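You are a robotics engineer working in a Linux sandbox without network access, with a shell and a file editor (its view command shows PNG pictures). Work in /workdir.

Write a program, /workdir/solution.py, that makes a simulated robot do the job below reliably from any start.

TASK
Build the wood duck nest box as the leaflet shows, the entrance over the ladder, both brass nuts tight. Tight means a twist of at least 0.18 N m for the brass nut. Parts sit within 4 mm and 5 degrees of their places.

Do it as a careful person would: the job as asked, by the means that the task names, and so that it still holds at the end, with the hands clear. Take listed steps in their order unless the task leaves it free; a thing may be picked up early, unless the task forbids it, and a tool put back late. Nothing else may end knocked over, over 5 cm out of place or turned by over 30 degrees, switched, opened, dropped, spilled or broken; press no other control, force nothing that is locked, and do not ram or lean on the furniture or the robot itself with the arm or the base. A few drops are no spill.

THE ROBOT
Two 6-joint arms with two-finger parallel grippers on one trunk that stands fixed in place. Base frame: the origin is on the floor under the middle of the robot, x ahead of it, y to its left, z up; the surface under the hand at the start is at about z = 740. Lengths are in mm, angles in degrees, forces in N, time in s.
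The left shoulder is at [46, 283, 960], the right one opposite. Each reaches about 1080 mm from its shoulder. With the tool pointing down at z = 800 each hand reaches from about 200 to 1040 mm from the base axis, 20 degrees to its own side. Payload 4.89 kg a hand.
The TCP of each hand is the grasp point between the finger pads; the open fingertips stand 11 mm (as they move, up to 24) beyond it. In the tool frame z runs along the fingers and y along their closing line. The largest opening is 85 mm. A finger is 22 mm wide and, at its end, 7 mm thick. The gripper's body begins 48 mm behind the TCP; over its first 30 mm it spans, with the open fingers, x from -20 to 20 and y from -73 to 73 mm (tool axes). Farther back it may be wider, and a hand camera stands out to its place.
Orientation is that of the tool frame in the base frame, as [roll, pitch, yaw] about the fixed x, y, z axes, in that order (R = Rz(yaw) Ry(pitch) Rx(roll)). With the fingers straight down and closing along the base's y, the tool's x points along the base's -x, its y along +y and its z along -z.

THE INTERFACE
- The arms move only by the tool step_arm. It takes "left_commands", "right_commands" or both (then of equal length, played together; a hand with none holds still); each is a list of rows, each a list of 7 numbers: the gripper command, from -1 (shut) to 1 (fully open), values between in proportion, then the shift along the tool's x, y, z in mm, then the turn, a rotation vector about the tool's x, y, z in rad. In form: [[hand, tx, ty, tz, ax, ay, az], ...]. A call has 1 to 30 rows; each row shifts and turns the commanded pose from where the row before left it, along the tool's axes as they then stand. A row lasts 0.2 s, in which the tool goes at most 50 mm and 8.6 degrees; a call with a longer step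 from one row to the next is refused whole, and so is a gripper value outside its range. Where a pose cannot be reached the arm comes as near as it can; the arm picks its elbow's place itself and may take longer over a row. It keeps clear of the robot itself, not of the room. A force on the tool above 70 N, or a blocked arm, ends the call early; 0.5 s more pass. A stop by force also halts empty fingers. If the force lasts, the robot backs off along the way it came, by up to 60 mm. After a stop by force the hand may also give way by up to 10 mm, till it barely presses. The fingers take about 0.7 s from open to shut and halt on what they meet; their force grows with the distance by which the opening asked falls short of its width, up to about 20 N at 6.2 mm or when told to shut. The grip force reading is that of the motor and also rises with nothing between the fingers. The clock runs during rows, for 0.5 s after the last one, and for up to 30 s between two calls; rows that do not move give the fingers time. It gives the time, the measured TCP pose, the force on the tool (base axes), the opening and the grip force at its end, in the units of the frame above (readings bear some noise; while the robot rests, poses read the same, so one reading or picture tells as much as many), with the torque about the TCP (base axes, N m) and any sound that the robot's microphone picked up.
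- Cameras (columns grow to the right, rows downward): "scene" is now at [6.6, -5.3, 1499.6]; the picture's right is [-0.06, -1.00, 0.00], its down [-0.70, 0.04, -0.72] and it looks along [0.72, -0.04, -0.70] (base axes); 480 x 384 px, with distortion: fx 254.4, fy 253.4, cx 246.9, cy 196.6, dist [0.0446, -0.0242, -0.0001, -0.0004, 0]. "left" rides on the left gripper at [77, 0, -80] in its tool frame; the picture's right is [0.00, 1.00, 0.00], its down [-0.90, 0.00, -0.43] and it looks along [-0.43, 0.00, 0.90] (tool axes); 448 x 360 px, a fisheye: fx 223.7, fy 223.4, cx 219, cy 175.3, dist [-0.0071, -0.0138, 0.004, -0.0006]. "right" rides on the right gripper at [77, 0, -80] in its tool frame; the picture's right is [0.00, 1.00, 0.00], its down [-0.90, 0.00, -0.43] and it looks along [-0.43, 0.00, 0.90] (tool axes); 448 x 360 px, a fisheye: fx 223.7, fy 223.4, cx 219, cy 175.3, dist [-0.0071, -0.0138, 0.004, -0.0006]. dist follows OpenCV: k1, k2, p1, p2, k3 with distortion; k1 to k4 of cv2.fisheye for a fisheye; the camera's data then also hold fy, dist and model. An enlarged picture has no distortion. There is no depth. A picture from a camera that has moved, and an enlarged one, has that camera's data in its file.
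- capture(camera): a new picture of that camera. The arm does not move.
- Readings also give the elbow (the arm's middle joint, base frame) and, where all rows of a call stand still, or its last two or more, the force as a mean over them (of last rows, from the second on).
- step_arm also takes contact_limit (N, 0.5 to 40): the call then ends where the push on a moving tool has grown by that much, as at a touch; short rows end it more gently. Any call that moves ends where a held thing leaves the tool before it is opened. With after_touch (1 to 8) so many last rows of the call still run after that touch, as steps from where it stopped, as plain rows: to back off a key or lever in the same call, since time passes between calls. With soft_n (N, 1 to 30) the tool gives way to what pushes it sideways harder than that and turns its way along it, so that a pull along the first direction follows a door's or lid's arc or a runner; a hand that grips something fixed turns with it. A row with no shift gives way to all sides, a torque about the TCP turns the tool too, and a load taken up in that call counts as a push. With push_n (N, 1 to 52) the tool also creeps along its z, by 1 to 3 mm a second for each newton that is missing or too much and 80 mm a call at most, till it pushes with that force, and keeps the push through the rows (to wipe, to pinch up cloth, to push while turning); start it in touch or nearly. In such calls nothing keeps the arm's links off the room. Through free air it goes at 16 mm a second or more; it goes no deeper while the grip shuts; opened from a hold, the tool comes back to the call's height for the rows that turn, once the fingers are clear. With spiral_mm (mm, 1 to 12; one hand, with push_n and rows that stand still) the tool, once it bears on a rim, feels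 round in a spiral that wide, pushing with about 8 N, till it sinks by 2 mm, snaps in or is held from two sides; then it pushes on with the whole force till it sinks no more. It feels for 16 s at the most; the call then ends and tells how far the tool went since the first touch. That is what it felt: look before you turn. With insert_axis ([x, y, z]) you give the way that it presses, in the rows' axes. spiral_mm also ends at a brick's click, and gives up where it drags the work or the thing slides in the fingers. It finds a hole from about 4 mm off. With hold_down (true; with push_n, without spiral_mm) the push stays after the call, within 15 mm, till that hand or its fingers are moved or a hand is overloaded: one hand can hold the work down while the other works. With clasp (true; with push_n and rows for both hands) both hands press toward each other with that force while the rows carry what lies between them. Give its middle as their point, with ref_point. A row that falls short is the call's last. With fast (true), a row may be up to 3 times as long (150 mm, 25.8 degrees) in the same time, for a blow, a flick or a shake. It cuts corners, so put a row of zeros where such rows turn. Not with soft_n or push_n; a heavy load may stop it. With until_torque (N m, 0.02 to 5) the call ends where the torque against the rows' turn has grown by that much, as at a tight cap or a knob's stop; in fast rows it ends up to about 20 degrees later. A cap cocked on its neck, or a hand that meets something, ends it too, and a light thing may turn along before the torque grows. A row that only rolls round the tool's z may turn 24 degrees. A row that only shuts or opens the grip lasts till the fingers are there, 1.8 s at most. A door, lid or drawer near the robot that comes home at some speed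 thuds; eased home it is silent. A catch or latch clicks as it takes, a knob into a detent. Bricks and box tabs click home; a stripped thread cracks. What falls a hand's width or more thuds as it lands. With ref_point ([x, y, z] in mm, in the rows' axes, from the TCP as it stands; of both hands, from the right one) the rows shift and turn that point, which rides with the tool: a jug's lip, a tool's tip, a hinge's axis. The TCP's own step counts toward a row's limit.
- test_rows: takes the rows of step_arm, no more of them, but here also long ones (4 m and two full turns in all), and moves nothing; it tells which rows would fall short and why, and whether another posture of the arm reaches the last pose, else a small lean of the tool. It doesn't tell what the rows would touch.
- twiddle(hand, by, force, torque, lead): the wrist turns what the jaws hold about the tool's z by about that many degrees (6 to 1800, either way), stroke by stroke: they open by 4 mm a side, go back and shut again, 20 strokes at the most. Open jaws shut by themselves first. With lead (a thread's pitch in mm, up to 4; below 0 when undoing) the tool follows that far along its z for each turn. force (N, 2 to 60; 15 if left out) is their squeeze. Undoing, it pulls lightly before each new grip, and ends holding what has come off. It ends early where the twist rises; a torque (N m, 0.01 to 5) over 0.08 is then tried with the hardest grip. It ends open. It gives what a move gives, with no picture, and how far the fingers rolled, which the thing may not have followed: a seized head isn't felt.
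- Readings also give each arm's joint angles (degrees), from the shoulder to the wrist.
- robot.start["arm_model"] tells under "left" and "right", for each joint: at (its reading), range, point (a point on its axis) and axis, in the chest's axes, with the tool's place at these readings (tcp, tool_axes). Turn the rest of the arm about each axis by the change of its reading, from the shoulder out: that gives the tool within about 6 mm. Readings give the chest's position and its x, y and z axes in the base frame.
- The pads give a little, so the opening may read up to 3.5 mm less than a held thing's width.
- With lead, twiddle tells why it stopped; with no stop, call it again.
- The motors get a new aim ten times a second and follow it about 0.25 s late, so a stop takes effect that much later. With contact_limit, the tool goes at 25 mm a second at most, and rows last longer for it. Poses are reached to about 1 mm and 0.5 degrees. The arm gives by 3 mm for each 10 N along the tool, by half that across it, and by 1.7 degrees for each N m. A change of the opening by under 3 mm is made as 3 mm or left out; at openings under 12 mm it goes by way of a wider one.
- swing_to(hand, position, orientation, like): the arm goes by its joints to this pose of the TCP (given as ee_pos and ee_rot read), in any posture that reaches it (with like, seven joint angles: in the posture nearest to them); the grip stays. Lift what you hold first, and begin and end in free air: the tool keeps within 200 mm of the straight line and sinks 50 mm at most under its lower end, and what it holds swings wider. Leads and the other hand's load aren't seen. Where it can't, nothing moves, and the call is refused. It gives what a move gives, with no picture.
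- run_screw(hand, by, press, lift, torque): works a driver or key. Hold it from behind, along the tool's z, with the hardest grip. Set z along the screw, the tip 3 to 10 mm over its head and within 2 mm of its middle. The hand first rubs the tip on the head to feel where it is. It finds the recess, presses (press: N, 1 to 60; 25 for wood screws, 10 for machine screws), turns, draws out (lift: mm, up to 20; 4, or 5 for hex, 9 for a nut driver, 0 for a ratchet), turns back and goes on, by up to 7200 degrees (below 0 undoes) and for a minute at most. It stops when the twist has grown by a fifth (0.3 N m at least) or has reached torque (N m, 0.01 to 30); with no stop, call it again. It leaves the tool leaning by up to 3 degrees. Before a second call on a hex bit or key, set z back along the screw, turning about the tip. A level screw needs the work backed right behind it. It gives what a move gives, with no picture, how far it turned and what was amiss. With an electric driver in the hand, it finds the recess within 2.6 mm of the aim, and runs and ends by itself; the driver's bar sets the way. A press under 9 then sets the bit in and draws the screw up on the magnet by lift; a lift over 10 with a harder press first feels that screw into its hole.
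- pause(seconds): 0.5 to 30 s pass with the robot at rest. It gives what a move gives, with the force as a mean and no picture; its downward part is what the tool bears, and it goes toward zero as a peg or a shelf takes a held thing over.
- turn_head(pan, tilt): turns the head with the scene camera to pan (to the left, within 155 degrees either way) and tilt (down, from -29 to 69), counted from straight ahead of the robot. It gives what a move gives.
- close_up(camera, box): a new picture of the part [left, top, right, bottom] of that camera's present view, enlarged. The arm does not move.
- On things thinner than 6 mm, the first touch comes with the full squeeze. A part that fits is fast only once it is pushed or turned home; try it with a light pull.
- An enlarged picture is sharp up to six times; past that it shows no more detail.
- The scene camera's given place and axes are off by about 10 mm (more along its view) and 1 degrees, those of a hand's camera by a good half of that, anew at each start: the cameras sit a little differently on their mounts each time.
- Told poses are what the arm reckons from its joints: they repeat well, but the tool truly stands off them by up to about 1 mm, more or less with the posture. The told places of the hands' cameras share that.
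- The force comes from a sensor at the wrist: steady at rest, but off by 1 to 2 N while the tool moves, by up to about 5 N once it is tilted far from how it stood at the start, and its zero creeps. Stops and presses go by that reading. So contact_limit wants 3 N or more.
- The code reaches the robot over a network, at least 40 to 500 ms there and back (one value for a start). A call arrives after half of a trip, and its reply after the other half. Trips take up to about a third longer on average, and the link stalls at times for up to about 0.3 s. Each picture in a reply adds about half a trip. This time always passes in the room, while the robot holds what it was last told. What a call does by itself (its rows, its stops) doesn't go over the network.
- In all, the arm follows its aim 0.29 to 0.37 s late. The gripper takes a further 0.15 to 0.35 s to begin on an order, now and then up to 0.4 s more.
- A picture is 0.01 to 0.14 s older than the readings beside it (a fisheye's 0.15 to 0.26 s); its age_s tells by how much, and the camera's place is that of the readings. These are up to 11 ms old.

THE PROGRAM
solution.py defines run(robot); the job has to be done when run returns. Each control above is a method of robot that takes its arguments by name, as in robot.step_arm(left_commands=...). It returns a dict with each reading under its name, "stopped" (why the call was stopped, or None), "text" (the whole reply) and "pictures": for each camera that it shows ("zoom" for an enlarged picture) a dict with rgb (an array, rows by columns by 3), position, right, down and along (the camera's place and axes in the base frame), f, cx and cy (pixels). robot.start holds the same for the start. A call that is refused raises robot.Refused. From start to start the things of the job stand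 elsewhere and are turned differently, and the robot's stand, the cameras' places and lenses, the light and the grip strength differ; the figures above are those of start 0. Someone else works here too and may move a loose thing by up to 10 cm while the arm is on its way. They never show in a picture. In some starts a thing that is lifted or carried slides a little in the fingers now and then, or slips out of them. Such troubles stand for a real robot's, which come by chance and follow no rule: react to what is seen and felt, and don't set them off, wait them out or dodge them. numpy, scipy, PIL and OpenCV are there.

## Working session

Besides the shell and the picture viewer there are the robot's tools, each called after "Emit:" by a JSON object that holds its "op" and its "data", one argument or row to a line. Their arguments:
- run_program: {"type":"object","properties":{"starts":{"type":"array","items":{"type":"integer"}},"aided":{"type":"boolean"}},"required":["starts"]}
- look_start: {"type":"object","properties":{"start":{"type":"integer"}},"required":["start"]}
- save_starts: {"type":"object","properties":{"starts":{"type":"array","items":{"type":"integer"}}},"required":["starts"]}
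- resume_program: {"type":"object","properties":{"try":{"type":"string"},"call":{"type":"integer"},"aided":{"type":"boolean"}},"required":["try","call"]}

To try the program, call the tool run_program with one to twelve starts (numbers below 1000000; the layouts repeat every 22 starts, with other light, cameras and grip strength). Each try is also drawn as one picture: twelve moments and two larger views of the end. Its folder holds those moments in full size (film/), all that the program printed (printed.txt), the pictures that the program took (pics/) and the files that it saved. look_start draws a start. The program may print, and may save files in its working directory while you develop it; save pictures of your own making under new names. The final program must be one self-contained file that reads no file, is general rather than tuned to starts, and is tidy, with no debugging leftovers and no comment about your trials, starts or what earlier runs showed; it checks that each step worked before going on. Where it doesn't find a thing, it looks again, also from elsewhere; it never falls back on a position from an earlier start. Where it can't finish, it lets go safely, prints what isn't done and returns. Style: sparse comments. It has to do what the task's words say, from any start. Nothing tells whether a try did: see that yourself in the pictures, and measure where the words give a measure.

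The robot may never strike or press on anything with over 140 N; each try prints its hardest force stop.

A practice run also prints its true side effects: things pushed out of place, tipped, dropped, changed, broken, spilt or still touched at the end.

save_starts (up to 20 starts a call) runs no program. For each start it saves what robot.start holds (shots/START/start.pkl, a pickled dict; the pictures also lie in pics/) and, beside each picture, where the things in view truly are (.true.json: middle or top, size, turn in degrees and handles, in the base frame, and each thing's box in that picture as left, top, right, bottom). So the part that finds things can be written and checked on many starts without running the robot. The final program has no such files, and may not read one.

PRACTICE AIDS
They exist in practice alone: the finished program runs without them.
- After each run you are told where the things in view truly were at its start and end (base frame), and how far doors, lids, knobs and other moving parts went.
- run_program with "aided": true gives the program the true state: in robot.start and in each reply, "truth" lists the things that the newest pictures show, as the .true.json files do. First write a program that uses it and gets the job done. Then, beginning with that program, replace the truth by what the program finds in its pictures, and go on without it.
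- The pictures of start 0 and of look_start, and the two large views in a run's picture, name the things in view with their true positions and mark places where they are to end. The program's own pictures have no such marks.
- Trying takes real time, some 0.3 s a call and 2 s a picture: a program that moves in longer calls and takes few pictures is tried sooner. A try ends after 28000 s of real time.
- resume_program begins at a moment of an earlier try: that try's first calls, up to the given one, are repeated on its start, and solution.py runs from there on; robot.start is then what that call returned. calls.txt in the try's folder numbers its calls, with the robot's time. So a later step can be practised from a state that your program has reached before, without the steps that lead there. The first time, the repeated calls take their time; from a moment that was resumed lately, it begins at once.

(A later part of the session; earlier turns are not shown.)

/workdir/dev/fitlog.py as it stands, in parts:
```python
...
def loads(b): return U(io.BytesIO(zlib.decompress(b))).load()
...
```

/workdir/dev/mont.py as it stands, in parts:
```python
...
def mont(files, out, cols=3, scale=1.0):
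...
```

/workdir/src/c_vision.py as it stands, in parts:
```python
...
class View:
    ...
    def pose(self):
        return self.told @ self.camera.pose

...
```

```bash
cd /workdir; cat src/h_bench.py; cat dev/hook.py dev/mk.py dev/rec.py dev/dbg.py dev/build.sh dev/lib.py dev/fitlog.py
```

```text
# ---------------------------------------------------------------- the workbench

class Missing(Failed):
    """The part is not where it was seen."""


class Bench(Rig):
    """Finds, picks up and puts down the things on the table."""

    def __init__(self, robot):
        super().__init__(robot)
        self.lane, self.area, self.racks = None, None, {}

    def parts(self, kind):
        return [b for b in self.things if b.kind is kind]

    def park(self, hand):
        home = shift(480, 620 * SIDE[hand], 1130) @ DOWN
        if apart(self.tool(hand), home)[0] > 10:
            self.go(hand, home)

    def call_up(self, hand):
        self.park(HANDS[hand == "left"])

    # -- looking round

    def survey(self):
        self.things = [Body("kit", solid(400, 900, 0, 170), shift(950, 0, TABLE))]
        for hand in HANDS:
            self.park(hand)
        scene = self.look("scene")
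        racks = Body("racks", together(full_rack(s).at(shift(y=s * RACK_SIDE)) for s in (1, -1)), shift(740, 0, TABLE))
        sweep(scene, racks, x=steps(120, 4), y=steps(260, 4), yaw=steps(1.5, 1.5))
        sweep(scene, racks, x=steps(8, 4), y=steps(48, 4), z=steps(20, 10), yaw=steps(1.5, 0.75))
        fit([scene], {racks: [10, 10, 10, 1, 1, 1]})
        self.lane = shift(*racks.pose[:2, 3], TABLE)
        views = []
        for hand in HANDS:
            views += self.survey_rack(hand)
        racks.pose = self.lane = shift(*np.mean([self.racks[h].pose[:3, 3] for h in HANDS], axis=0))
        x, y = self.lane[:2, 3]
        zooms = [self.look_at("scene", apply(self.lane, rectangle(250, 230, 40).edges[:, 0] + (60, side, 0)))
                 for side in (0, 400, -400)]
        calibrate(zooms, racks, [0.3, 0.3, 0, 0, 0, 0], extent=36)
        learn_grey(zooms, (x - 140, x + 460, y - 600, y + 600))
        hand = HANDS[int(y < 0)]
        self.go(hand, flat(x - 10, y, 1100, -90 * SIDE[hand]) @ DOWN)
        views += zooms + [self.look(hand, [99, 5, 339, 215])]
        self.things = [b for h in HANDS for b in [self.racks[h]] + self.racks[h].boards]
        self.area = x - 180, x + 510, y - 660, y + 660
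        for kind in (FLOOR, ROOF, ROOF, BATTEN, LADDER, NUT, NUT):
            self.things.append(find(views, self.area, kind, self.things) or self.search(kind, self.lane))
        self.area = find_table([scene], (x - 340, x + 760, y - 850, y + 850), self.things)
        leaflet = find_leaflet([scene], (x + 160, x + 700, *self.area[2:]), self.things)
        self.things += [leaflet] if leaflet else []

    def survey_rack(self, hand):
        """Measures a rack with that hand's camera, and the camera's mount with it."""
        side, views = SIDE[hand], []
        for x, y, z, yaw, tilt, margin in ((-40, 260, 390, -90, 0, 0), (20, 335, 310, 0, 10, 10), (-20, 470, 390, 85, 0, 0)):
            self.go(hand, self.lane @ flat(x, side * y, z, side * yaw) @ rot("y", tilt) @ DOWN)
            views.append(self.look(hand, [99 + margin, 20, 339 - margin, 220]))
        self.park(hand)
        rack = self.racks[hand] = Body("rack", full_rack(side), self.lane @ shift(y=side * RACK_SIDE))
        calibrate(views, rack, [20, 20, 0, 0, 0, 1], extent=39)
        x, y = self.lane[:2, 3]
        learn_grey(views, (x - 140, x + 460, y - 600, y + 600))
        rack.shape, rack.boards = RACK, [Body("wall board", WALL_BOARD, rack.pose @ slot(side, k)) for k in range(6)]
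        rack.boards.append(Body("top board", TOP_BOARD, rack.pose @ slot(side, 6)))
        if hand == "left":
            rack.boards[0].name, rack.boards[0].shape = "entrance board", ENTRANCE
        return views

    def viewpoint(self, spot, used):
        """A hand and a pose from which its camera looks at the spot, away from the poses used."""
        ray = unit(CAMERA[:3, :3] @ (0, -0.3, 1))
        turns = np.array([rot("z", yaw) @ rot("y", tilt) @ DOWN for yaw in range(0, 360, 30) for tilt in (0, 15, -20)])
        tools = shift(*spot) @ turns @ shift(*(-CAMERA[:3, 3] - 380 * ray))
        eyes = (tools @ CAMERA)[:, :3, 3]
        near = sum((np.linalg.norm(eyes - eye, axis=1) < 130) * 10.0 for eye in used) - eyes[:, 2] / 50
        costs = {hand: self.access(hand, tools, 0, 85, self.obstacles()) + near for hand in HANDS}
        hand = min(HANDS, key=lambda h: costs[h].min() + (apart(self.tool(h), shift(*spot))[0]) / 300)
        return (hand, tools[costs[hand].argmin()]) if np.isfinite(costs[hand].min()) else (None, None)

    def search(self, kind, around, body=None):
        """Looks for a thing from one place after another, beginning where it is expected."""
        others = [b for b in self.things if b is not body]
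        near, far, right, left = self.area
        spots = [(x, y, TABLE) for x in (near + 130, near + 420) for y in np.linspace(right + 130, left - 130, 5)]
        spots.sort(key=lambda spot: np.linalg.norm(spot - around[:3, 3]))
        used = []
        for spot in [(*around[:2, 3], TABLE)] * 3 + spots:
            hand, pose = self.viewpoint(spot, used)
            if hand:
                self.call_up(hand)
                self.go(hand, pose)
                used.append((pose @ CAMERA)[:3, 3])
                found = find([self.look(hand, [99, 5, 339, 215])], self.area, kind, others)
                if found:
                    return found
        raise Failed(f"the {kind.name} was not found")

    # -- choosing a grip

    def access(self, hand, tools, rise, gap, obstacles):
        """The cost of working at these tool poses and rising from them; inf where the arm can't."""
        way = np.array([shift(z=z) @ tools for z in np.linspace(0, rise, 1 + math.ceil(rise / 30))]
                       + [tools @ shift(z=-min(rise, HOVER))])
        room = self.arms[hand].joints(way)[1].min(0)
        cost, ok = np.full(len(tools), np.inf), room > 5
        if ok.any():
            free = self.clearance(hand, way[:, ok].reshape(-1, 4, 4), gap, obstacles).reshape(len(way), -1).min(0)
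            bulk = self.bulk(hand, tools[ok], gap)
            height = (bulk.centre - bulk.extent())[:, :-len(fingers_shape(gap).poses), 2].min(1) - TABLE
            free = np.minimum(free, height - 5)
            cost[ok] = np.where(free > 2.5, 12 / room[ok] + 12 / np.maximum(free, 1), np.inf)
        return cost + 2.5 * (1 + tools[:, 2, 2])

    def plan(self, body, grips, goals, lift=HOVER, drop=HOVER, hands=HANDS):
        """The best way to carry the body to one of the goals, or None."""
        obstacles, options = self.obstacles([body, self.table]), []
        for hand in hands:
            costs = grips.costs + self.access(hand, body.pose @ grips.poses, lift, grips.opening, obstacles)
            poses, costs = grips.poses[np.isfinite(costs)], costs[np.isfinite(costs)]
            for rank, goal in enumerate(goals):
                total = costs + self.access(hand, goal @ poses, drop, grips.opening, obstacles) + 0.02 * rank
                options += [(cost, Plan(hand, pose, goal)) for cost, pose in zip(total, poses) if cost < np.inf]
        return min(options, key=lambda option: option[0])[1] if options else None

    def free_spots(self, body, area, yaws, cell):
        """Poses on the table at which the body lies well clear of everything else, the roomiest first."""
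        near, far, right, left = self.area
        poses = np.array([flat(*p, yaw) for p in grid(area, TABLE, cell).reshape(-1, 3) for yaw in yaws])
        room = Boxes.of(solid(*np.add(body.kind.half, 12), 0, 100), poses)
        low, high = (room.centre - room.extent())[:, 0], (room.centre + room.extent())[:, 0]
        free = np.min([room.distance(self.obstacles([body, self.table])), low[:, 0] - near, far - high[:, 0],
                       low[:, 1] - right, left - high[:, 1]], axis=0)
        return [poses[k] for k in np.argsort(-free.round(-1), kind="stable") if free[k] > 3]

    # -- handling

    def outline(self, body):
        return apply(body.pose, body.shape.edges.reshape(-1, 3))

    def confirm(self, hand, body):
        """Measures the body from where the hand stands."""
        view = self.look_at(hand, self.outline(body))
        start = body.pose
        spread = [3, 3, 0, 0, 0, 1.5 * (body.kind is not NUT)] if body.kind else [1, 1, 0, 0, 0, 0.3]
        share, count = fit([view], {body: spread}, self.things, reach=4)[body]
        if share < 0.55 or count < 12:
            body.pose = start
            raise Missing(f"the {body.name} is not where it was")

    def take(self, body, grips, plan):
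        hand = plan.hand
        self.call_up(hand)
        self.go(hand, shift(z=HOVER) @ body.pose @ plan.grip, grips.opening)
        self.confirm(hand, body)
        target = body.pose @ plan.grip
        self.line(hand, shift(z=HOVER - 22) @ target, 15)
        self.line(hand, target, 10, rest=1, contact_limit=6)
        if self.tool(hand)[2, 3] > target[2, 3] + 3 or abs(self.grip(hand, 0) - grips.width + 1) > 3.5:
            self.grip(hand, grips.opening)
            self.line(hand, shift(z=HOVER) @ self.tool(hand))
            raise Missing(f"the {hand} hand missed the {body.name}")
        grip = inv(body.pose) @ self.tool(hand)
        grip[:3, 3] += grip[:3, 1] * ((plan.grip[:3, 3] - grip[:3, 3]) @ grip[:3, 1])
        self.held[hand] = body, grip

    def release(self, hand, opening, back=HOVER):
        self.held[hand] = None
        self.grip(hand, opening)
        self.line(hand, self.tool(hand) @ shift(z=-back), 20, rest=1)

    def set_down(self, hand, goal, opening):
        body, grip = self.held[hand]
        self.go(hand, shift(z=20) @ goal @ grip, by=[shift(z=HOVER) @ self.tool(hand)])
        self.line(hand, shift(z=-2) @ goal @ grip, 10, contact_limit=4)
        self.release(hand, opening)
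        body.pose = goal
        self.confirm(hand, body)

    def persist(self, body, action):
        """Does the action; where the body has slipped or was moved, finds it anew and begins again."""
        for attempt in range(5):
            try:
                return action()
            except (Lost, Missing) as trouble:
                print(f"{trouble}: looking for it")
                body.pose = self.search(body.kind, body.pose, body).pose
        raise Failed(f"the {body.name} could not be handled")

def _truth(self, res):
    return {(t['name'], tuple(t['centre'])): t for t in res.get('truth', [])}
def _persist(self, body, action):
    for attempt in range(5):
        rest = body.pose
        try:
            return action()
        except Missing as trouble:
            say('TROUBLE', trouble)
            if body.kind is None: raise
            body.pose = self.search(body.kind, body.pose, body).pose
            say('  refound', _v(untwist(inv(rest) @ body.pose)))
        except Lost as trouble:
            say('TROUBLE', trouble, 'from', _v(rest[:3, 3]), f'{yaw_of(rest):.0f}', 'stop at', _v(body.pose[:3, 3]), f'{yaw_of(body.pose):.0f}', self.state.get('heard'))
            drop, body.pose = body.pose, rest
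            others = [b for b in self.things if b is not body]
            spot = (*((drop + rest)[:2, 3] / 2), TABLE + 40)
            views, used = [], []
            for _ in range(3):
                hand, pose = self.viewpoint(spot, used)
                self.call_up(hand); self.go(hand, pose); used.append((pose @ CAMERA)[:3, 3])
                views.append(self.look(hand, [99, 5, 339, 215]))
            r = self.robot.capture(camera='scene')
            say('  truth', [(t['name'], t['centre'], t['yaw'], t['tilt']) for t in r.get('truth', []) if np.linalg.norm(np.subtract(t['centre'][:2], spot[:2])) < 160])
            open(f'lost{LOG["rec"].n}.bin', 'wb').write(dumps((views, body, drop, others)))
            if body.kind:
                found = find(views, self.area, body.kind, others)
                if not found: raise Failed('not flat')
                body.pose = found.pose
            else:
                share, count = fit(views, {body: [5, 2, 1, 2, 0.5, 1]}, others, reach=6)[body]
                if share < 0.7: raise Failed('not in the slot')
    raise Failed('too often')
Job.persist = _persist
if QUICK:
    def _tighten(self, hand, place):
        nut = self.held[hand][0]
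        self.release(hand, UPRIGHT_GRIPS.opening, 22)
        self.things.remove(nut); self.box.shape += nut.shape.at(shift(z=5) @ place)
    Job.tighten = _tighten
"""mk.py LAST [run step] [-q] : development solution.py; prints the call to resume at"""
import sys, glob, base64, os
quick='-q' in sys.argv; argv=[a for a in sys.argv if a!='-q']
last=int(argv[1]); cp=''
if len(argv)>2:
    b=open(f'/workdir/runs/{argv[2]}/check{argv[3]}.bin','rb').read(); cp=base64.b64encode(b).decode()
    print([l.strip() for l in open(f'/workdir/runs/{argv[2]}/printed.txt') if f'== {argv[3]} ' in l])
s=''.join(open(f).read() for f in sorted(glob.glob('/workdir/src/[a-y]_*.py'))+['/workdir/dev/rec.py','/workdir/dev/dbg.py'])
s+=f'LAST={last}\nQUICK={quick}\nCHECKPOINT={cp!r}\n'+open('/workdir/dev/hook.py').read()
compile(s,'solution.py','exec'); open('/workdir/solution.py','w').write(s)

class Recorder:
    def __init__(self, robot):
        import pickle
        self._r, self.Refused, self.start = robot, robot.Refused, robot.start
        self._f = open('log.pkl', 'wb'); self._p = pickle; self.n = 0
        self._put('start', {}, robot.start)
    def _put(self, name, kw, res):
        out = dict(res) if isinstance(res, dict) else res
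        if isinstance(out, dict) and 'pictures' in out:
            out['pictures'] = {c: {**p, 'rgb': cv2.imencode('.png', np.ascontiguousarray(p['rgb']))[1]} for c, p in out['pictures'].items()}
        self._p.dump((name, kw, out), self._f); self._f.flush()
    def __getattr__(self, name):
        def call(**kw):
            res = getattr(self._r, name)(**kw); self.n += 1
            self._put(name, kw, res); return res
        return call


# ================= development only
import pickle, io, base64, zlib, traceback, time as _time
class _P(pickle.Pickler):
    def persistent_id(self, o):
        if isinstance(o, Recorder): return 'ROBOT'
        return _NAMES.get(id(o))
class _U(pickle.Unpickler):
    def persistent_load(self, n): return None if n == 'ROBOT' else globals()[n]
def dumps(o):
    global _NAMES
    _NAMES = {id(v): k for k, v in globals().items() if isinstance(v, (Shape, Kind, Grips)) or isinstance(v, type) and v in (Shape, Body, Camera, View, Arm, Job, Plan, Boxes)}
    f = io.BytesIO(); _P(f).dump(o); return zlib.compress(f.getvalue(), 1)
def loads(b): return _U(io.BytesIO(zlib.decompress(b))).load()
LOG = {'on': False, 'rec': None, 'n0': 0}
def _v(a, n=1): return '[' + ' '.join(f'{x:.{n}f}' for x in a) + ']'
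def say(*a): print(f"{LOG['rec'].n + LOG['n0']:4d}", *a, flush=True)
_fit = fit
def fit(views, loose, others=(), reach=6.0):
    if not LOG['on']: return _fit(views, loose, others, reach)
    for v in views: v.__dict__.pop('tones', None)
    with open('fits.pkl', 'ab') as f: pickle.dump((LOG['rec'].n + LOG['n0'], dumps((views, loose, list(others), reach))), f)
    before = {b: b.pose for b in loose}
    out = _fit(views, loose, others, reach)
    say('   fit', ' | '.join(f"{b.name} {_v(untwist(inv(before[b]) @ b.pose))} {out[b][0]:.2f}/{out[b][1]}" for b in out))
    return out
def _wrap(name, after):
    old = getattr(Job, name)
    def new(self, *a, **k):
        r = old(self, *a, **k); after(self, r, *a, **k); return r
    setattr(Job, name, new)
def _call(self, r, name, **k):
    hand = k.get('hand') or ('left' if 'left_commands' in k else 'right')
    opts = {a: b for a, b in k.items() if 'commands' not in a and a != 'insert_axis'}
    if r or name != 'step_arm' or 'push_n' in k:
        say('  ', name, hand, opts, _v(self.state[hand + '_ee_pos']), 'F', _v(self.force(hand)), 'gap', self.gap(hand), '->', 'CONTACT' if r and 'as much as was asked' in r else r, '|', self.state['text'].split('\nclock')[0][:260].replace('\n', ' ') if name != 'step_arm' or 'spiral_mm' in k else '')
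_wrap('call', _call)
_wrap('take', lambda s, r, b, g, p: say('  took', b.name, p.hand, 'at', _v(b.pose[:3, 3]), f'{yaw_of(b.pose):.0f}', 'grip', _v(p.grip[:3, 3]), _v(p.grip[:3, 2], 2), 'off', _v(untwist(inv(p.grip) @ s.held[p.hand][1])), 'gap', s.gap(p.hand)))
_wrap('seat', lambda s, r, h, place, *a, **k: say('  seat', r, _v(untwist(inv(s.box.pose @ place) @ s.held[h][0].pose)), 'box', _v(s.box.pose[:3, 3]), f'{yaw_of(s.box.pose):.1f}'))
def run(robot):
    robot = LOG['rec'] = Recorder(robot); first = 0
    if CHECKPOINT:
        first, LOG['n0'], job = loads(base64.b64decode(CHECKPOINT)); job.robot = robot; job.state = robot.start
    else:
        job = Job(robot)
    try:
        for k, (name, step) in enumerate(job.steps()):
            if k < first: continue
            LOG['on'] = k > 0
            job.state = {a: b for a, b in job.state.items() if a != 'pictures'}
            open(f'check{k}.bin', 'wb').write(dumps((k, robot.n + LOG['n0'], job)))
            say(f"== {k} {name}  t={job.state['clock']:.0f} real={_time.time() % 100000:.0f}")
            if k >= LAST: return
            step()
            if k == 0: say(' | '.join(f"{b.name} {_v(b.pose[:2, 3], 0)} {yaw_of(b.pose):.0f}" for b in job.things if 'board' not in b.name), _v(job.area, 0))
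    except Failed as e:
        say('FAILED', e)
    except Exception:
        traceback.print_exc(file=__import__('sys').stdout)
#!/bin/bash
# usage: build.sh [extra files...]  -> /workdir/solution.py
cd /workdir; cat src/[a-y]_*.py "$@" > solution.py; python -c "import ast;ast.parse(open('solution.py').read())"; wc -l solution.py
import sys, glob, pickle, time, json
sys.path.insert(0,'/workdir/dev')
from logs import *; from mont import mont
for _f in sorted(glob.glob('/workdir/src/[a-y]_*.py')): exec(compile(open(_f).read(),_f,'exec'))
np.set_printoptions(precision=2,suppress=True,linewidth=170)
def mkviews(run, mounts=None):
    cams={c:Camera(c) for c in ('left','right','scene')}
    for c in cams:
        if mounts: cams[c].pose=mounts[c]
    V=[]
    for p in pics(run):
        v=View(p,cams[p['cam']],p['state'].get(p['cam']+'_finger_gap',85)); v.n=p['n']; v.truth=p['truth']; v.state=p['state']; V.append(v)
    return V
RUNS=['006_start0','006_start2','006_start4']+[f'007_start{s}' for s in (1,5,7,9,10,12,13,14,15,16,17,18)]
def overlay(v, bodies, others=(), k=2):
    im=cv2.resize(v.rgb[...,::-1].copy(),None,fx=k,fy=k,interpolation=cv2.INTER_CUBIC)
    for b in bodies:
        P,D=edge_points(v,b,list(bodies)+list(others))
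        if not len(P): continue
        _,_,uv,nrm,sl=edge_geometry(v,b.pose,P,D)
        off,st=edge_search(v,uv,nrm,np.full(len(P),3.))
        for p,o,s in zip(uv,off,st):
            cv2.circle(im,tuple(np.round(((p+.5)*k-.5)*8).astype(int)),9,(0,255,0) if abs(o)<1.2 and s>.06 else (255,0,255),-1,cv2.LINE_AA,3)
    return im
def rectify(v, M, W, H, s):
    a,b=np.meshgrid(np.arange(-W*s,W*s)/s,np.arange(-H*s,H*s)/s)
    uv=v.project(apply(M,np.stack([a,-b,a*0],-1))).astype('f4')
    o=cv2.remap(v.rgb[...,::-1].copy(),uv[...,0],uv[...,1],cv2.INTER_CUBIC)
    for k in range(-W//10*10,W+1,10): cv2.line(o,(int((k+W)*s),0),(int((k+W)*s),8 if k%50 else 20),(255,255,255))
    for k in range(-H//10*10,H+1,10): cv2.line(o,(0,int((k+H)*s)),(8 if k%50 else 20,int((k+H)*s)),(255,255,255))
    return o
from lib import *
import io, zlib, __main__
class U(pickle.Unpickler):
    def persistent_load(s,n): return None if n=='ROBOT' else globals().get(n)
    def find_class(s,m,n): return globals()[n] if n in ('Shape','Body','Camera','View','Arm','Job','Plan','Boxes','Kind','Grips') else super().find_class(m,n)
def loads(b): return U(io.BytesIO(zlib.decompress(b))).load()
def fits(run):
    out=[]
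    with open(f'/workdir/runs/{run}/fits.pkl','rb') as f:
        while True:
            try: n,b=pickle.load(f)
            except EOFError: return out
            out.append((n,*loads(b)))
def truths(run):
    T={}
    with open(f'/workdir/runs/{run}/log.pkl','rb') as f:
        n=0
        while True:
            try: name,kw,res=pickle.load(f)
            except EOFError: return T
            T[n]=res.get('truth') or []; n+=1
```

```bash
cd /workdir; cat src/i_job.py
```

```text
# ---------------------------------------------------------------- the job

WHOLE = [94, 10, 344, 260]
TIGHT = 0.3


def turns(kind):
    return range(0, 360, kind.period or 60)


def either_way(place):
    return [place, place @ rot("z", 180)]


class Job(Bench):
    """The box's axes are the floor's: the ladder and the entrance are on its +y side."""

    def __init__(self, robot):
        super().__init__(robot)
        self.box, self.nuts = None, {}

    def steps(self):
        yield "finding the parts", self.begin
        yield "the ladder", self.ladder
        yield "bringing the floor within reach", lambda: self.slide(self.site())
        yield "standing the ladder upright", self.plumb
        for layer in range(3):
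            for hand in ("left", "right"):
                name = "front" if hand == "left" else "back"
                yield f"{name} wall {layer + 1}", functools.partial(self.wall, hand, layer)
            for hand in ("right", "left"):
                yield f"a side wall {layer + 1}", functools.partial(self.side_wall, hand, layer)
        for hand in HANDS:
            yield f"the {hand} top board", functools.partial(self.top_board, hand)
        for side in (1, -1):
            yield "a roof half", functools.partial(self.roof, side)
        yield "the batten", self.batten
        for hand in ("right", "left"):
            yield f"the {hand} nut", functools.partial(self.nut, hand)

    # -- making room

    def begin(self):
        self.survey()
        self.box, = self.parts(FLOOR)
        self.nuts = dict(zip(HANDS, sorted(self.parts(NUT), key=lambda nut: -nut.pose[1, 3])))

    def put_aside(self, hand):
        """Takes a nut out of the lane, to lie beyond the rack on the side of the arm that will screw it on."""
        nut, y = self.nuts[hand], self.lane[1, 3]
        stud = apply(self.site(), (0, SIDE[hand] * WALL, 0))

        def plan():
            for side in np.copysign(1, stud[1]) * np.array([1, -1]):
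                bounds = sorted(y + side * d for d in (520, 640))
                spots = self.free_spots(nut, (self.area[0] + 50, 940, *bounds), [0], 8)[:4]
                chosen = self.plan(nut, NUT_GRIPS, [s @ rot("z", a) for s in spots for a in turns(NUT)])
                if chosen:
                    return chosen
            return None

        def attempt():
            if abs(nut.pose[1, 3] - y) < 250:
                chosen = self.with_room(plan)
                self.take(nut, NUT_GRIPS, chosen)
                self.set_down(chosen.hand, chosen.goal, NUT_GRIPS.opening)

        self.persist(nut, attempt)

    def with_room(self, plan):
        """Gives the plan; where there is none, first slides the floor to where there is one."""
        chosen, start = plan(), self.box.pose
        if chosen:
            return chosen
        poses = [self.lane @ flat(x, y, 0, yaw) for x in (120, 160, 200, 240) for y in (0, -30, 30)
                 for yaw in (0, 90, -90, 180)]
        for pose in sorted(poses, key=lambda p: np.dot(apart(start, p), (1, 2))):
            self.box.pose = pose
            chosen = plan()
            self.box.pose = start
            if chosen and self.slideway(pose) is not None:
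                self.slide(pose)
                break
        chosen = plan()
        if chosen is None:
            raise Failed("no grip is within reach")
        return chosen

    def slideway(self, goal):
        """Poses by which the floor can slide to the goal, or None."""
        start = self.box.pose
        turn = wrap(yaw_of(goal) - yaw_of(start))
        yaws = yaw_of(start) + np.linspace(0, turn, 2 + int(abs(turn) / 6))
        spots = apply(self.lane, grid((-80, 330, -100, 101), 0, 10))
        poses = np.array([rot("z", yaw) for yaw in yaws]) + np.zeros(spots.shape[:2] + (1, 1, 1))
        poses[..., :3, 3] = spots[:, :, None]
        obstacles = self.obstacles([self.box, self.table])
        free = np.array([Boxes.of(solid(125, 125, 0, 74), row.reshape(-1, 4, 4)).distance(obstacles) for row in poses])
        free = free.reshape(poses.shape[:3])
        cells, poses, free = np.argwhere(free > 3), poses[free > 3], free[free > 3]
        tree = cKDTree(cells)
        graph = tree.sparse_distance_matrix(tree, 1.8, output_type="coo_matrix")
        graph.data *= 1 + (14 / free[graph.col]) ** 2
        first, last = (int((np.linalg.norm(poses[:, :2, 3] - M[:2, 3], axis=1) + 15 * np.abs(cells[:, 2] - k)).argmin())
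                       for M, k in ((start, 0), (goal, len(yaws) - 1)))
        nodes = shortest(graph, first, last)
        if nodes is None or apart(poses[first], start)[0] > 25 or apart(poses[last], goal)[0] > 25:
            return None
        way = np.r_[[[*start[:3, 3], yaws[0]]], np.c_[poses[nodes, :3, 3], yaws[cells[nodes, 2]]], [[*goal[:3, 3], yaws[-1]]]]
        for _ in range(3):
            way[1:-1] = (way[:-2] + way[1:-1] + way[2:]) / 3
        return np.array([flat(*pose) for pose in way])

    def haul(self, path):
        """The grip that takes the floor furthest along the path, and the poses that it covers."""
        own, obstacles = Boxes.of(self.box.shape, np.eye(4)), self.obstacles([self.box, self.table])
        options, opening = [], FLOOR_GRIPS.opening
        for hand in HANDS:
            costs = FLOOR_GRIPS.costs + self.access(hand, path[0] @ FLOOR_GRIPS.poses, HOVER, opening, obstacles)
            for grip, cost in zip(FLOOR_GRIPS.poses[costs < np.inf], costs[costs < np.inf]):
                tools = path @ grip
                room = np.minimum(*(self.arms[hand].joints(shift(z=z) @ tools)[1] for z in (0, HOVER)))
                options.append((np.r_[room > 5, False].argmin() - 1.5 * cost, hand, grip, cost, room))
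        best, merit = None, -np.inf
        for hope, hand, grip, cost, room in sorted(options, key=lambda option: -option[0]):
            if hope <= merit:
                break
            bulk = self.bulk(hand, path @ grip, opening)
            count = np.r_[(room > 5) & (bulk.distance(obstacles) > 8) & (bulk.within(path).distance(own) > 6), False].argmin()
            if count > 1 and count - 1.5 * cost > merit:
                best, merit = Plan(hand, grip, path[:count]), count - 1.5 * cost
        return best

    def slide(self, goal):
        def attempt():
            path = self.slideway(goal)
            plan = None if path is None else self.haul(path)
            if plan is None:
                raise Failed("the floor can't be slid into place")
            self.take(self.box, FLOOR_GRIPS, plan)
            stopped = self.play(plan.hand, paced(plan.goal @ self.held[plan.hand][1], 14, 4), rest=1)
            self.release(plan.hand, FLOOR_GRIPS.opening)
            if stopped:
                raise Missing("the floor was held up")
            self.confirm(plan.hand, self.box)

        for _ in range(8):
            distance, angle = apart(self.box.pose, goal)
            if distance < 7 and angle < 3:
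                return
            self.persist(self.box, attempt)
        raise Failed("the floor does not follow the hand")

    def site(self):
        y = self.lane[1, 3]
        return flat(self.area[0] + 115, y - np.clip(0.4 * y, 0, 36), TABLE, 0)

    def bring_near(self, body, grips, plan):
        """Gives the plan; where there is none, first lays the body where there is one."""
        for _ in range(4):
            chosen, start, relay = plan(), body.pose, None
            if chosen:
                return chosen
            if body.kind and self.plan(body, grips, [start]):
                yaws = range(0, body.kind.period or 30, 30)
                spots = self.free_spots(body, (self.area[0], 1000, *self.area[2:]), yaws, 40)
                spots = sorted(spots, key=lambda spot: apart(spot, self.lane)[0])[:200]
                for spot in ([self.box.pose @ shift(-105, 0, RIDGE + 12)] if body.kind is NUT else []) + spots:
                    body.pose = spot
                    chosen = plan()
                    body.pose = start
                    relay = chosen and self.plan(body, grips, [spot @ rot("z", a) for a in turns(body.kind)])
                    if relay:
                        break
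            if relay:
                self.take(body, grips, relay)
                self.set_down(relay.hand, relay.goal, grips.opening)
            elif body.kind is ROOF:
                self.draw(body)
        raise Failed(f"the {body.name} can't be brought to its place")

    def draw(self, body):
        """Presses on the roof half and draws it toward the robot."""
        obstacles, options = self.obstacles([body, self.table]), []
        for hand, side, x, tilt in itertools.product(HANDS, (0, 180), (-30, 0, 30), (20, 28, 36)):
            touch = body.pose @ rot("z", side) @ shift(x, -42, 12 + 11 * math.sin(math.radians(tilt)))
            tool = touch @ rot("z", 90) @ rot("y", -tilt) @ DOWN @ shift(z=-fingertip(60))
            cost = self.access(hand, tool[None], 30, 60, obstacles)[0] + abs(x) / 30 + abs(tilt - 28) / 16
            for length, angle in itertools.product((40, 70, 100), (-30, 0, 30)):
                move = apply(rot("z", angle), unit((self.arms[hand].base - tool[:3, 3]) * (1, 1, 0))) * length
                slid = between(body.pose, shift(*move) @ body.pose, 5)
                if cost < np.inf and Boxes.of(body.shape, slid).distance(obstacles)[1:].min() > 15:
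                    options.append((cost - length / 40 + abs(angle) / 60, hand, inv(body.pose) @ tool, move))
        if not options:
            raise Failed(f"the {body.name} is out of reach")
        _, hand, touch, move = min(options, key=lambda option: option[0])
        self.call_up(hand)
        self.go(hand, shift(z=30) @ body.pose @ touch, 60)
        self.confirm(hand, body)
        self.line(hand, shift(z=-6) @ body.pose @ touch, 10, contact_limit=5)
        self.press(hand, 8)
        self.line(hand, shift(*move) @ self.tool(hand), 6, push_n=8, insert_axis=self.downward(hand))
        body.pose = shift(*move) @ body.pose
        self.line(hand, shift(z=HOVER) @ self.tool(hand), 20)
        self.line(hand, shift(z=HOVER) @ body.pose @ touch, 20, rest=1)
        self.confirm(hand, body)

    # -- building

    def downward(self, hand):
        return [float(v) for v in -self.tool(hand)[2, :3]]

    def press(self, hand, force, **options):
        return self.play(hand, [self.tool(hand)], rest=3, push_n=force, insert_axis=self.downward(hand), **options)

    def measure(self, hand):
        """Measures the held part and the box in one picture."""
        body, grip = self.held[hand]
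        view = self.look(hand, WHOLE)
        across = np.abs(grip[:3, 1])
        spread = np.r_[2 - 1.3 * across, 0.4 + 1.6 * across]
        found = fit([view], {body: spread, self.box: [2.5, 2.5, 0, 0, 0, 1]}, self.things, reach=4)
        self.held[hand] = body, inv(body.pose) @ self.tool(hand)
        return found

    def seat(self, hand, place, entry):
        """Lowers the held part from the height where it enters; tells whether it went home."""
        body, grip = self.held[hand]
        goal = self.box.pose @ place
        self.line(hand, shift(z=entry + 6) @ goal @ grip, 10, rest=1)
        self.line(hand, shift(z=-5) @ goal @ grip, 10, contact_limit=6)
        home = goal[2, 3] + min(6, entry / 2)
        if body.pose[2, 3] > home:
            self.press(hand, 8, spiral_mm=4)
        return body.pose[2, 3] < home

    def install(self, body, grips, places, entry, lift=HOVER, aside=(0, 0), hands=HANDS):
        """Carries the body to one of the places (box axes) and makes it part of the box."""
        def plan():
            return self.plan(body, grips, [self.box.pose @ p for p in places], lift, max(entry + 15, HOVER), hands)

        def attempt():
            chosen = self.with_room(plan) if body.kind is LADDER else self.bring_near(body, grips, plan)
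            hand, place = chosen.hand, inv(self.box.pose) @ chosen.goal
            self.take(body, grips, chosen)
            rise = lift
            for _ in range(3):
                over = self.box.pose @ shift(*aside, entry + 15) @ place
                self.go(hand, over @ self.held[hand][1], by=[shift(z=rise) @ self.tool(hand)])
                self.measure(hand)
                if self.seat(hand, place, entry):
                    break
                rise = over[2, 3] - body.pose[2, 3]
            else:
                raise Failed(f"the {body.name} does not go home")
            self.release(hand, grips.opening)
            return self.check(hand, body, place)

        place = self.persist(body, attempt)
        self.things.remove(body)
        self.box.shape += body.shape.at(place)
        return place

    def check(self, hand, body, place):
        """Where the part sits in the box."""
        view = self.look(hand, WHOLE)
        body.pose = self.box.pose @ place
        found = fit([view], {body: [1.5, 1.5, 0.5, 0.5, 0.3, 0.5], self.box: [1.5, 1.5, 0, 0, 0, 0.5]}, self.things, reach=3)
        if found[body][0] < 0.4:
            raise Failed(f"the {body.name} is not seen in its place")
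        return place

    def ladder(self):
        for hand in sorted(HANDS, key=lambda h: abs(self.nuts[h].pose[1, 3] - self.lane[1, 3])):
            self.put_aside(hand)
        self.install(self.parts(LADDER)[0], LADDER_GRIPS, [place @ ON_END for place in either_way(FOOT)], 25)

    def plumb(self):
        """The ladder can come to rest leaning in its socket; a pinch across its top rights it."""
        grips = PLUMB_GRIPS._replace(poses=FOOT @ PLUMB_GRIPS.poses)
        hand, grip, _ = self.plan(self.box, grips, [self.box.pose])
        self.call_up(hand)
        self.go(hand, shift(z=HOVER) @ self.box.pose @ grip, grips.opening)
        for _ in range(4):
            view, floor = self.look(hand, WHOLE), Body("floor", FLOOR.shape, self.box.pose)
            ladder = Body("ladder", STANDING, floor.pose @ FOOT)
            sweep(view, ladder, [floor], roll=steps(5, 0.5))
            found = fit([view], {ladder: [1, 1, 0, 2, 0.3, 0.5], floor: [2, 2, 0, 0, 0, 1]}, reach=3)
            middle = apply(inv(floor.pose @ FOOT) @ ladder.pose, 100 * UP)
            if found[ladder][0] > 0.5 and abs(middle[1]) < 2.2:
                return
            if not self.line(hand, floor.pose @ grip, 10, rest=1, contact_limit=4):
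                self.grip(hand, 0)
            self.release(hand, grips.opening)
        raise Failed("the ladder does not stand upright")

    def next_board(self, hand, name):
        return next(b for b in self.racks[hand].boards if b in self.things and b.name == name)

    def wall(self, hand, layer):
        board = self.next_board(hand, "entrance board" if (hand, layer) == ("left", 2) else "wall board")
        place = shift(0, SIDE[hand] * WALL, PLATE + layer * HEIGHT)
        self.install(board, WALL_GRIPS, either_way(place), 55, HEIGHT + 15, (0, 18 * SIDE[hand]), [hand])

    def side_wall(self, hand, layer):
        far = hand == ("left" if self.box.pose[1, 3] > 0 else "right")
        place = flat(WALL if far else -WALL, 0, PLATE + (layer + 0.5) * HEIGHT, 90)
        self.install(self.next_board(hand, "wall board"), WALL_GRIPS, either_way(place), 55, HEIGHT + 15, (-18, 0), [hand])

    def top_board(self, hand):
        place = shift(0, SIDE[hand] * WALL, PLATE + 3 * HEIGHT)
        self.install(self.next_board(hand, "top board"), TOP_GRIPS, either_way(place), 55, 70, (0, 18 * SIDE[hand]), [hand])

    def roof(self, side):
        lead = 1 if self.box.pose[1, 3] > 0 else -1
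        half = max(self.parts(ROOF), key=lambda roof: lead * roof.pose[1, 3])
        self.install(half, ROOF_GRIPS, either_way(flat(side * DOWEL, 0, RIDGE, 90)), 18, HOVER, (10 * side, 0))

    def batten(self):
        self.install(self.parts(BATTEN)[0], BATTEN_GRIPS, either_way(flat(0, 0, RIDGE + 12, 90)), 25)

    def nut(self, side):
        nut, seat = self.nuts[side], shift(0, SIDE[side] * WALL, RIDGE + 24)
        thread = shift(z=5) @ seat

        def plan():
            goals = [self.box.pose @ thread @ rot("z", a) for a in turns(NUT)]
            return self.plan(nut, UPRIGHT_GRIPS, goals, drop=16)

        def attempt():
            chosen = self.bring_near(nut, UPRIGHT_GRIPS, plan)
            hand, place = chosen.hand, inv(self.box.pose) @ chosen.goal
            self.take(nut, UPRIGHT_GRIPS, chosen)
            rise = HOVER
            for _ in range(4):
                tool = shift(z=20) @ self.box.pose @ place @ self.held[hand][1]
                inward = unit((self.arms[hand].base - tool[:3, 3]) * (1, 1, 0))
                self.go(hand, shift(*(8 * inward)) @ tool @ shift(x=-26), by=[shift(z=rise) @ self.tool(hand)])
                self.measure(hand)
                if self.seat(hand, place, 8):
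                    return self.tighten(hand, shift(z=-5) @ place)
                rise = 8
            raise Failed("the nut does not go onto its stud")

        self.persist(nut, attempt)

    def tighten(self, hand, place):
        (nut, _), self.held[hand] = self.held[hand], None
        for _ in range(6):
            if "twist" in str(self.call("twiddle", hand=hand, by=1800, lead=1, torque=TIGHT)):
                break
        else:
            raise Failed("the nut does not come tight")
        self.release(hand, UPRIGHT_GRIPS.opening, 22)
        nut.pose = self.box.pose @ place
        view = self.look(hand, WHOLE)
        sweep(view, nut, self.things, z=steps(10, 1))
        fit([view], {nut: [0.7, 0.7, 4, 1, 1, 0], self.box: [1.5, 1.5, 0, 0, 0, 0.5]}, self.things, reach=3)
        if nut.pose[2, 3] - (self.box.pose @ place)[2, 3] > 3:
            raise Failed("the nut is not down on the batten")
        self.things.remove(nut)
        self.box.shape += nut.shape.at(place)
```

```bash
cd /workdir; for s in runs/017_*; do echo "$s: $(grep -m1 '== 0' $s/printed.txt) ... $(grep '==' $s/printed.txt | tail -1)"; grep -E 'TROUBLE|FAILED|truth|refound' $s/printed.txt | cut -c1-250; done; ls runs/017_*/lost*.bin; ls runs/015*/lost* runs/016*/lost* 2>/dev/null
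```

```text
runs/017_start23:    0 == 0 finding the parts  t=0 real=39363 ...  237 == 15 a side wall 3  t=559 real=40241
  68 TROUBLE the floor is not where it was
  70   refound [-38.0 221.5 -0.0 -0.0 -0.0 -91.1]
  73 TROUBLE the floor is not where it was
  75   refound [0.5 -0.9 -0.0 -0.0 -0.0 -0.0]
  77 TROUBLE the floor is not where it was
  79   refound [-0.2 -0.1 -0.0 0.0 -0.0 -0.0]
  81 TROUBLE the floor is not where it was
  83   refound [0.1 0.0 0.0 -0.0 0.0 0.0]
 258 FAILED the wall board does not go home
runs/017_start24:    0 == 0 finding the parts  t=0 real=39371 ...  264 == 19 a roof half  t=585 real=40308
 292 FAILED the roof half is not seen in its place
runs/017_start26:    0 == 0 finding the parts  t=0 real=39218 ...  307 == 22 the left nut  t=664 real=40373
 236 TROUBLE the top board slipped out of the right hand from [741.1 -317.0 749.0] 0 stop at [746.5 -307.1 834.4] -0 None
 243   truth [('top board', [738.0, -317.0, 795.0], 0.0, 0)]
 307 FAILED the nut can't be brought to its place
runs/017_start27:    0 == 0 finding the parts  t=0 real=39289 ...  101 == 6 a side wall 1  t=237 real=39726
 107 TROUBLE the wall board slipped out of the right hand from [739.8 -197.7 749.0] -0 stop at [739.7 -197.5 861.2] -0 None
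 114   truth [('wall board', [739.0, -151.0, 782.0], -1.0, 82), ('wall board', [740.0, -241.0, 804.0], 0.0, 0), ('wall board', [740.0, -285.0, 804.0], 0.0, 0), ('wall board', [740.0, -329.0, 804.0], 0.0, 0), ('wall board', [679.0, -69.0, 814.0], 0.0,
 114 FAILED not in the slot
runs/017_start29:    0 == 0 finding the parts  t=0 real=39289 ...  158 == 11 a side wall 2  t=357 real=39909
 179 FAILED the wall board does not go home
runs/017_start31:    0 == 0 finding the parts  t=0 real=39371 ...  320 == 22 the left nut  t=664 real=40464
 113 TROUBLE the wall board slipped out of the left hand from [740.8 339.6 749.0] -0 stop at [740.0 339.2 832.4] -1 None
 120   truth [('wall board', [738.0, 340.0, 804.0], 0.0, 0), ('wall board', [740.0, 385.0, 804.0], 0.0, 0), ('wall board', [740.0, 429.0, 804.0], 0.0, 0), ('entrance board', [740.0, 253.0, 804.0], 0.0, 0), ('wall board', [740.0, 473.0, 804.0], 0.0, 0
 264 TROUBLE the roof half slipped out of the left hand from [971.7 463.5 740.0] 101 stop at [883.0 445.5 1029.2] 98 thud
 271   truth []
runs/017_start32:    0 == 0 finding the parts  t=0 real=39218 ...  323 == 22 the left nut  t=670 real=40389
runs/017_start34:    0 == 0 finding the parts  t=0 real=39362 ...  313 == 22 the left nut  t=753 real=40581
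 258 TROUBLE the roof half is not where it was
 261   refound [32.4 48.9 -0.0 0.0 -0.0 -1.7]
runs/017_start35:    0 == 0 finding the parts  t=0 real=39218 ...  303 == 22 the left nut  t=723 real=40517
runs/017_start36:    0 == 0 finding the parts  t=0 real=39289 ...  324 == 20 the batten  t=684 real=40377
  57 TROUBLE the left hand missed the nut
  65   refound [37.3 43.2 -0.0 -0.0 0.0 -0.0]
 345 FAILED the batten does not go home
runs/017_start37:    0 == 0 finding the parts  t=0 real=39218 ...  148 == 9 back wall 2  t=307 real=39771
  29 TROUBLE the left hand missed the nut
  31   refound [-83.9 8.4 -0.0 -0.0 0.0 0.0]
 155 TROUBLE the wall board slipped out of the right hand from [740.9 -290.7 749.0] 0 stop at [713.6 -182.2 952.0] 0 thud
 162   truth [('wall board', [725.0, -269.0, 776.0], 1.0, 90), ('wall board', [740.0, -335.0, 804.0], 0.0, 0), ('wall board', [740.0, -379.0, 804.0], 0.0, 0), ('wall board', [684.0, -96.0, 814.0], 0.0, 0)]
 162 FAILED not in the slot
runs/017_start38:    0 == 0 finding the parts  t=0 real=39284 ...  195 == 14 a side wall 3  t=416 real=40002
  38 TROUBLE the nut slipped out of the left hand from [705.1 83.0 740.0] 0 stop at [633.8 710.0 759.3] 0 None
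  45   truth [('wall board', [740.0, 397.0, 804.0], 0.0, 0), ('wall board', [740.0, 441.0, 804.0], 0.0, 0), ('wall board', [740.0, 485.0, 804.0], 0.0, 0), ('wall board', [740.0, 529.0, 804.0], 0.0, 0), ('entrance board', [740.0, 353.0, 804.0], 0.0, 0
 201 TROUBLE the wall board slipped out of the right hand from [740.8 -273.6 749.0] -0 stop at [669.9 -216.7 978.7] 18 thud
 208   truth [('wall board', [726.0, -294.0, 814.0], 7.0, 39), ('top board', [740.0, -321.0, 796.0], 0.0, 6)]
 208 FAILED not in the slot
runs/017_start26/lost243.bin
runs/017_start27/lost114.bin
runs/017_start31/lost120.bin
runs/017_start31/lost271.bin
runs/017_start37/lost162.bin
runs/017_start38/lost208.bin
runs/017_start38/lost45.bin
```

```bash
cd /workdir; tail -32 runs/017_start26/printed.txt | cut -c1-220; head -3 runs/017_start26/printed.txt | cut -c1-400; cat dev/t_bias.py dev/logs.py dev/mont.py
```

```text
 252    step_arm right {'contact_limit': 6} [675.2 16.3 1150.1] F [1.4 -0.8 0.5] gap 14.8 -> CONTACT | 
 252   seat True [0.3 0.4 -0.3 0.4 -0.2 0.2] box [685.9 114.6 739.9] -0.5
 255    fit top board [1.1 0.0 0.2 0.0 0.0 0.2] 0.93/153 | floor [0.7 -0.1 0.0 0.0 0.0 0.2] 0.60/1013
 255 == 18 a roof half  t=540 real=40175
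 258    fit roof half [-0.4 0.4 0.0 0.0 -0.0 -0.2] 0.95/247
 261   took roof half left at [959.6 441.3 740.0] 84 grip [-6.6 0.0 41.2] [0.36 -0.00 -0.93] off [-0.2 -0.0 -0.2 -0.2 0.4 0.0] gap 20.0
 264    fit roof half [1.0 0.7 0.5 0.1 0.1 -0.1] 0.96/294 | floor [-1.1 -0.0 0.0 0.0 -0.0 -0.3] 0.79/131
 266    step_arm left {'contact_limit': 6} [751.6 121.6 1185.0] F [-1.1 -0.1 0.8] gap 20.0 -> CONTACT | 
 266   seat True [0.2 -0.6 0.2 -0.0 -0.1 0.1] box [685.5 114.5 739.9] -0.6
 269    fit roof half [0.3 -0.3 0.2 -0.0 -0.1 0.1] 0.94/251 | floor [-0.1 -0.3 0.0 0.0 0.0 0.1] 0.72/212
 269 == 19 a roof half  t=574 real=40233
 272    fit roof half [-0.2 0.0 0.0 -0.0 0.0 0.2] 0.86/210
 275   took roof half right at [1073.7 -194.5 740.0] 156 grip [50.5 0.0 40.7] [-0.57 0.00 -0.82] off [-0.1 -0.0 0.4 0.1 0.0 0.1] gap 20.0
 278    fit roof half [-0.2 0.0 0.7 0.1 -0.1 -0.1] 0.94/268 | floor [0.0 0.8 -0.0 -0.0 0.0 -0.0] 0.88/117
 280    step_arm right {'contact_limit': 6} [615.6 65.5 1184.2] F [-0.1 0.2 -1.1] gap 20.0 -> CONTACT | 
 280   seat True [-0.5 -0.7 0.8 0.0 0.0 0.0] box [685.5 115.0 739.9] -0.5
 283    fit roof half [-0.1 -0.5 0.5 0.2 0.0 0.0] 0.95/250 | floor [-0.7 -0.3 -0.0 0.0 -0.0 0.1] 0.82/243
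 283 == 20 the batten  t=610 real=40290
 285    fit batten [-0.6 0.1 0.0 -0.0 0.0 0.0] 1.00/148
 288   took batten right at [742.3 -418.1 740.0] 5 grip [7.6 0.0 26.7] [-0.47 0.00 -0.88] off [-0.3 0.0 0.1 -0.2 0.2 0.1] gap 44.0
 290    fit batten [-0.1 -0.1 0.5 0.0 -0.1 -0.0] 0.99/151 | floor [0.2 0.3 0.0 0.0 0.0 -0.2] 0.88/309
 292    step_arm right {'contact_limit': 6} [683.9 107.0 1182.8] F [0.1 -0.3 -0.5] gap 44.0 -> CONTACT | 
 292   seat True [0.1 -0.2 0.9 0.1 -0.0 0.0] box [684.9 115.1 739.9] -0.7
 295    fit batten [0.0 -0.1 0.4 -0.0 0.1 0.0] 0.99/129 | floor [-0.1 -0.2 0.0 -0.0 0.0 0.1] 0.90/329
 295 == 21 the right nut  t=635 real=40330
 298    fit nut [-0.0 1.3 0.0 0.0 -0.0 0.0] 0.93/141
 301   took nut left at [633.3 710.8 740.0] 60 grip [0.0 0.0 25.9] [0.00 0.00 -1.00] off [0.2 -0.0 -0.0 -0.0 -0.1 0.0] gap 28.1
 303    fit nut [0.7 -0.2 0.7 0.2 -0.0 0.0] 0.76/54 | floor [0.6 -0.1 0.0 -0.0 0.0 -0.2] 0.90/338
 305    step_arm left {'contact_limit': 6} [682.2 17.9 1199.7] F [0.0 -0.2 -0.1] gap 27.8 -> CONTACT | 
 305   seat True [-0.3 0.5 1.6 0.1 -0.0 0.1] box [685.4 114.7 739.9] -0.7
 307 == 22 the left nut  t=664 real=40373
 307 FAILED the nut can't be brought to its place
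   0 == 0 finding the parts  t=0 real=39218
  24 rack [740 485] -0 | rack [741 -185] 0 | floor [815 150] 90 | roof half [1074 -194] 156 | roof half [960 442] 84 | batten [743 -418] 5 | ladder [628 185] -94 | nut [763 307] 0 | nut [825 -16] -0 | leaflet [1135 425] 11 [569 1349 -502 806]
  24 == 1 the ladder  t=57 real=39318
from fitlog import *
rows={}
for s in (24,26,31,32,34,35,36):
    run=f'017_start{s}'; T=truths(run); line=[]
    heads=[(int(l.split()[0]),int(l.split()[2])) for l in open(f'../runs/{run}/printed.txt') if ' == ' in l]
    fl=None; seen={}
    for n,views,loose,others,reach in fits(run):
        t=T[n]; f=[x for x in t if 'floor' in x['name']]; fl=f[0] if f else fl
        step=max(k for m,k in heads if m<n)
        bs=list(loose)
        if len(bs)!=2 or step<4: continue
        fit(views,loose,others,reach); b,box=bs
        kind='m' if loose[b][0]!=1.5 else 'c'
        if (step,kind) in seen: continue
        seen[step,kind]=1
        e=box.pose[:2,3]-fl['centre'][:2]
        mid=apply(b.pose,(0,0,55 if 'top' not in b.name else 46))
        c=[x for x in t if np.linalg.norm(np.subtract(x['centre'],mid))<9 and 'board' in x['name']]
        eb=mid-c[0]['centre'] if c else np.full(3,np.nan)
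        cam=views[0].pose[:2,3]-views[0].tool[:2,3]
        rows.setdefault((step,kind),[]).append(np.r_[e,eb,cam,views[0].camera.name=='left'])
for k,v in sorted(rows.items()):
    v=np.array(v); print(k,'box',v[:,:2].mean(0).round(1),'sd',v[:,:2].std(0).round(1),'part',np.nanmean(v[:,2:5],0).round(1),'sd',np.nanstd(v[:,2:5],0).round(1),'cam',v[:,5:7].mean(0).round(0),'L%.1f'%v[:,7].mean())
import pickle, cv2, numpy as np
def load(run):
    out=[]
    with open(f'/workdir/runs/{run}/log.pkl','rb') as f:
        while True:
            try: name,kw,res=pickle.load(f)
            except EOFError: break
            if isinstance(res,dict):
                for p in res.get('pictures',{}).values(): p['rgb']=cv2.imdecode(p['rgb'],1)
            out.append((name,kw,res))
    return out
def pics(run):
    out=[]; last=None
    for n,(name,kw,res) in enumerate(load(run)):
        if isinstance(res,dict):
            if 'left_ee_pos' in res: last=res
            for c,p in res.get('pictures',{}).items():
                out.append(dict(p, n=n, cam=kw.get('camera',c), state=last, truth=res.get('truth'), zoom=c=='zoom'))
    return out
import sys, cv2, numpy as np
def mont(files, out, cols=3, scale=1.0):
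    ims=[cv2.imread(f) if isinstance(f,str) else f for f in files]
    ims=[cv2.resize(i,None,fx=scale,fy=scale,interpolation=cv2.INTER_CUBIC) if scale!=1 else i for i in ims]
    h=max(i.shape[0] for i in ims); w=max(i.shape[1] for i in ims)
    rows=(len(ims)+cols-1)//cols
    M=np.zeros((rows*h,cols*w,3),np.uint8)
    for k,i in enumerate(ims):
        M[k//cols*h:k//cols*h+i.shape[0],k%cols*w:k%cols*w+i.shape[1]]=i
    cv2.imwrite(out,M)
if __name__=='__main__':
    mont(sys.argv[4:],sys.argv[1],int(sys.argv[2]),float(sys.argv[3]))
```

```bash
cd /workdir/dev; cat > x_lost.py <<'E'
from fitlog import *
ims=[]
for f in ['27/lost114','37/lost162','38/lost208']:
    views,body,drop,others=loads(open(f'../runs/017_start{f}.bin','rb').read())
    for v in views: ims.append(v.rgb[...,::-1].copy())
    print(f,[v.camera.name for v in views],[v.pose[:3,3].round() for v in views], views[0].rgb.shape)
mont(ims,'v/a.png',3,1.0)
E
python x_lost.py
```

```text
27/lost114 ['right', 'right', 'right'] [array([ 742., -138., 1158.]), array([ 555., -193., 1115.]), array([ 643., -357., 1115.])] (448, 448, 3)
37/lost162 ['right', 'right', 'right'] [array([ 735., -183., 1151.]), array([ 548., -228., 1109.]), array([ 631., -387., 1110.])] (448, 448, 3)
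38/lost208 ['right', 'right', 'right'] [array([ 713., -192., 1155.]), array([ 529., -240., 1114.]), array([ 611., -395., 1115.])] (448, 448, 3)
```

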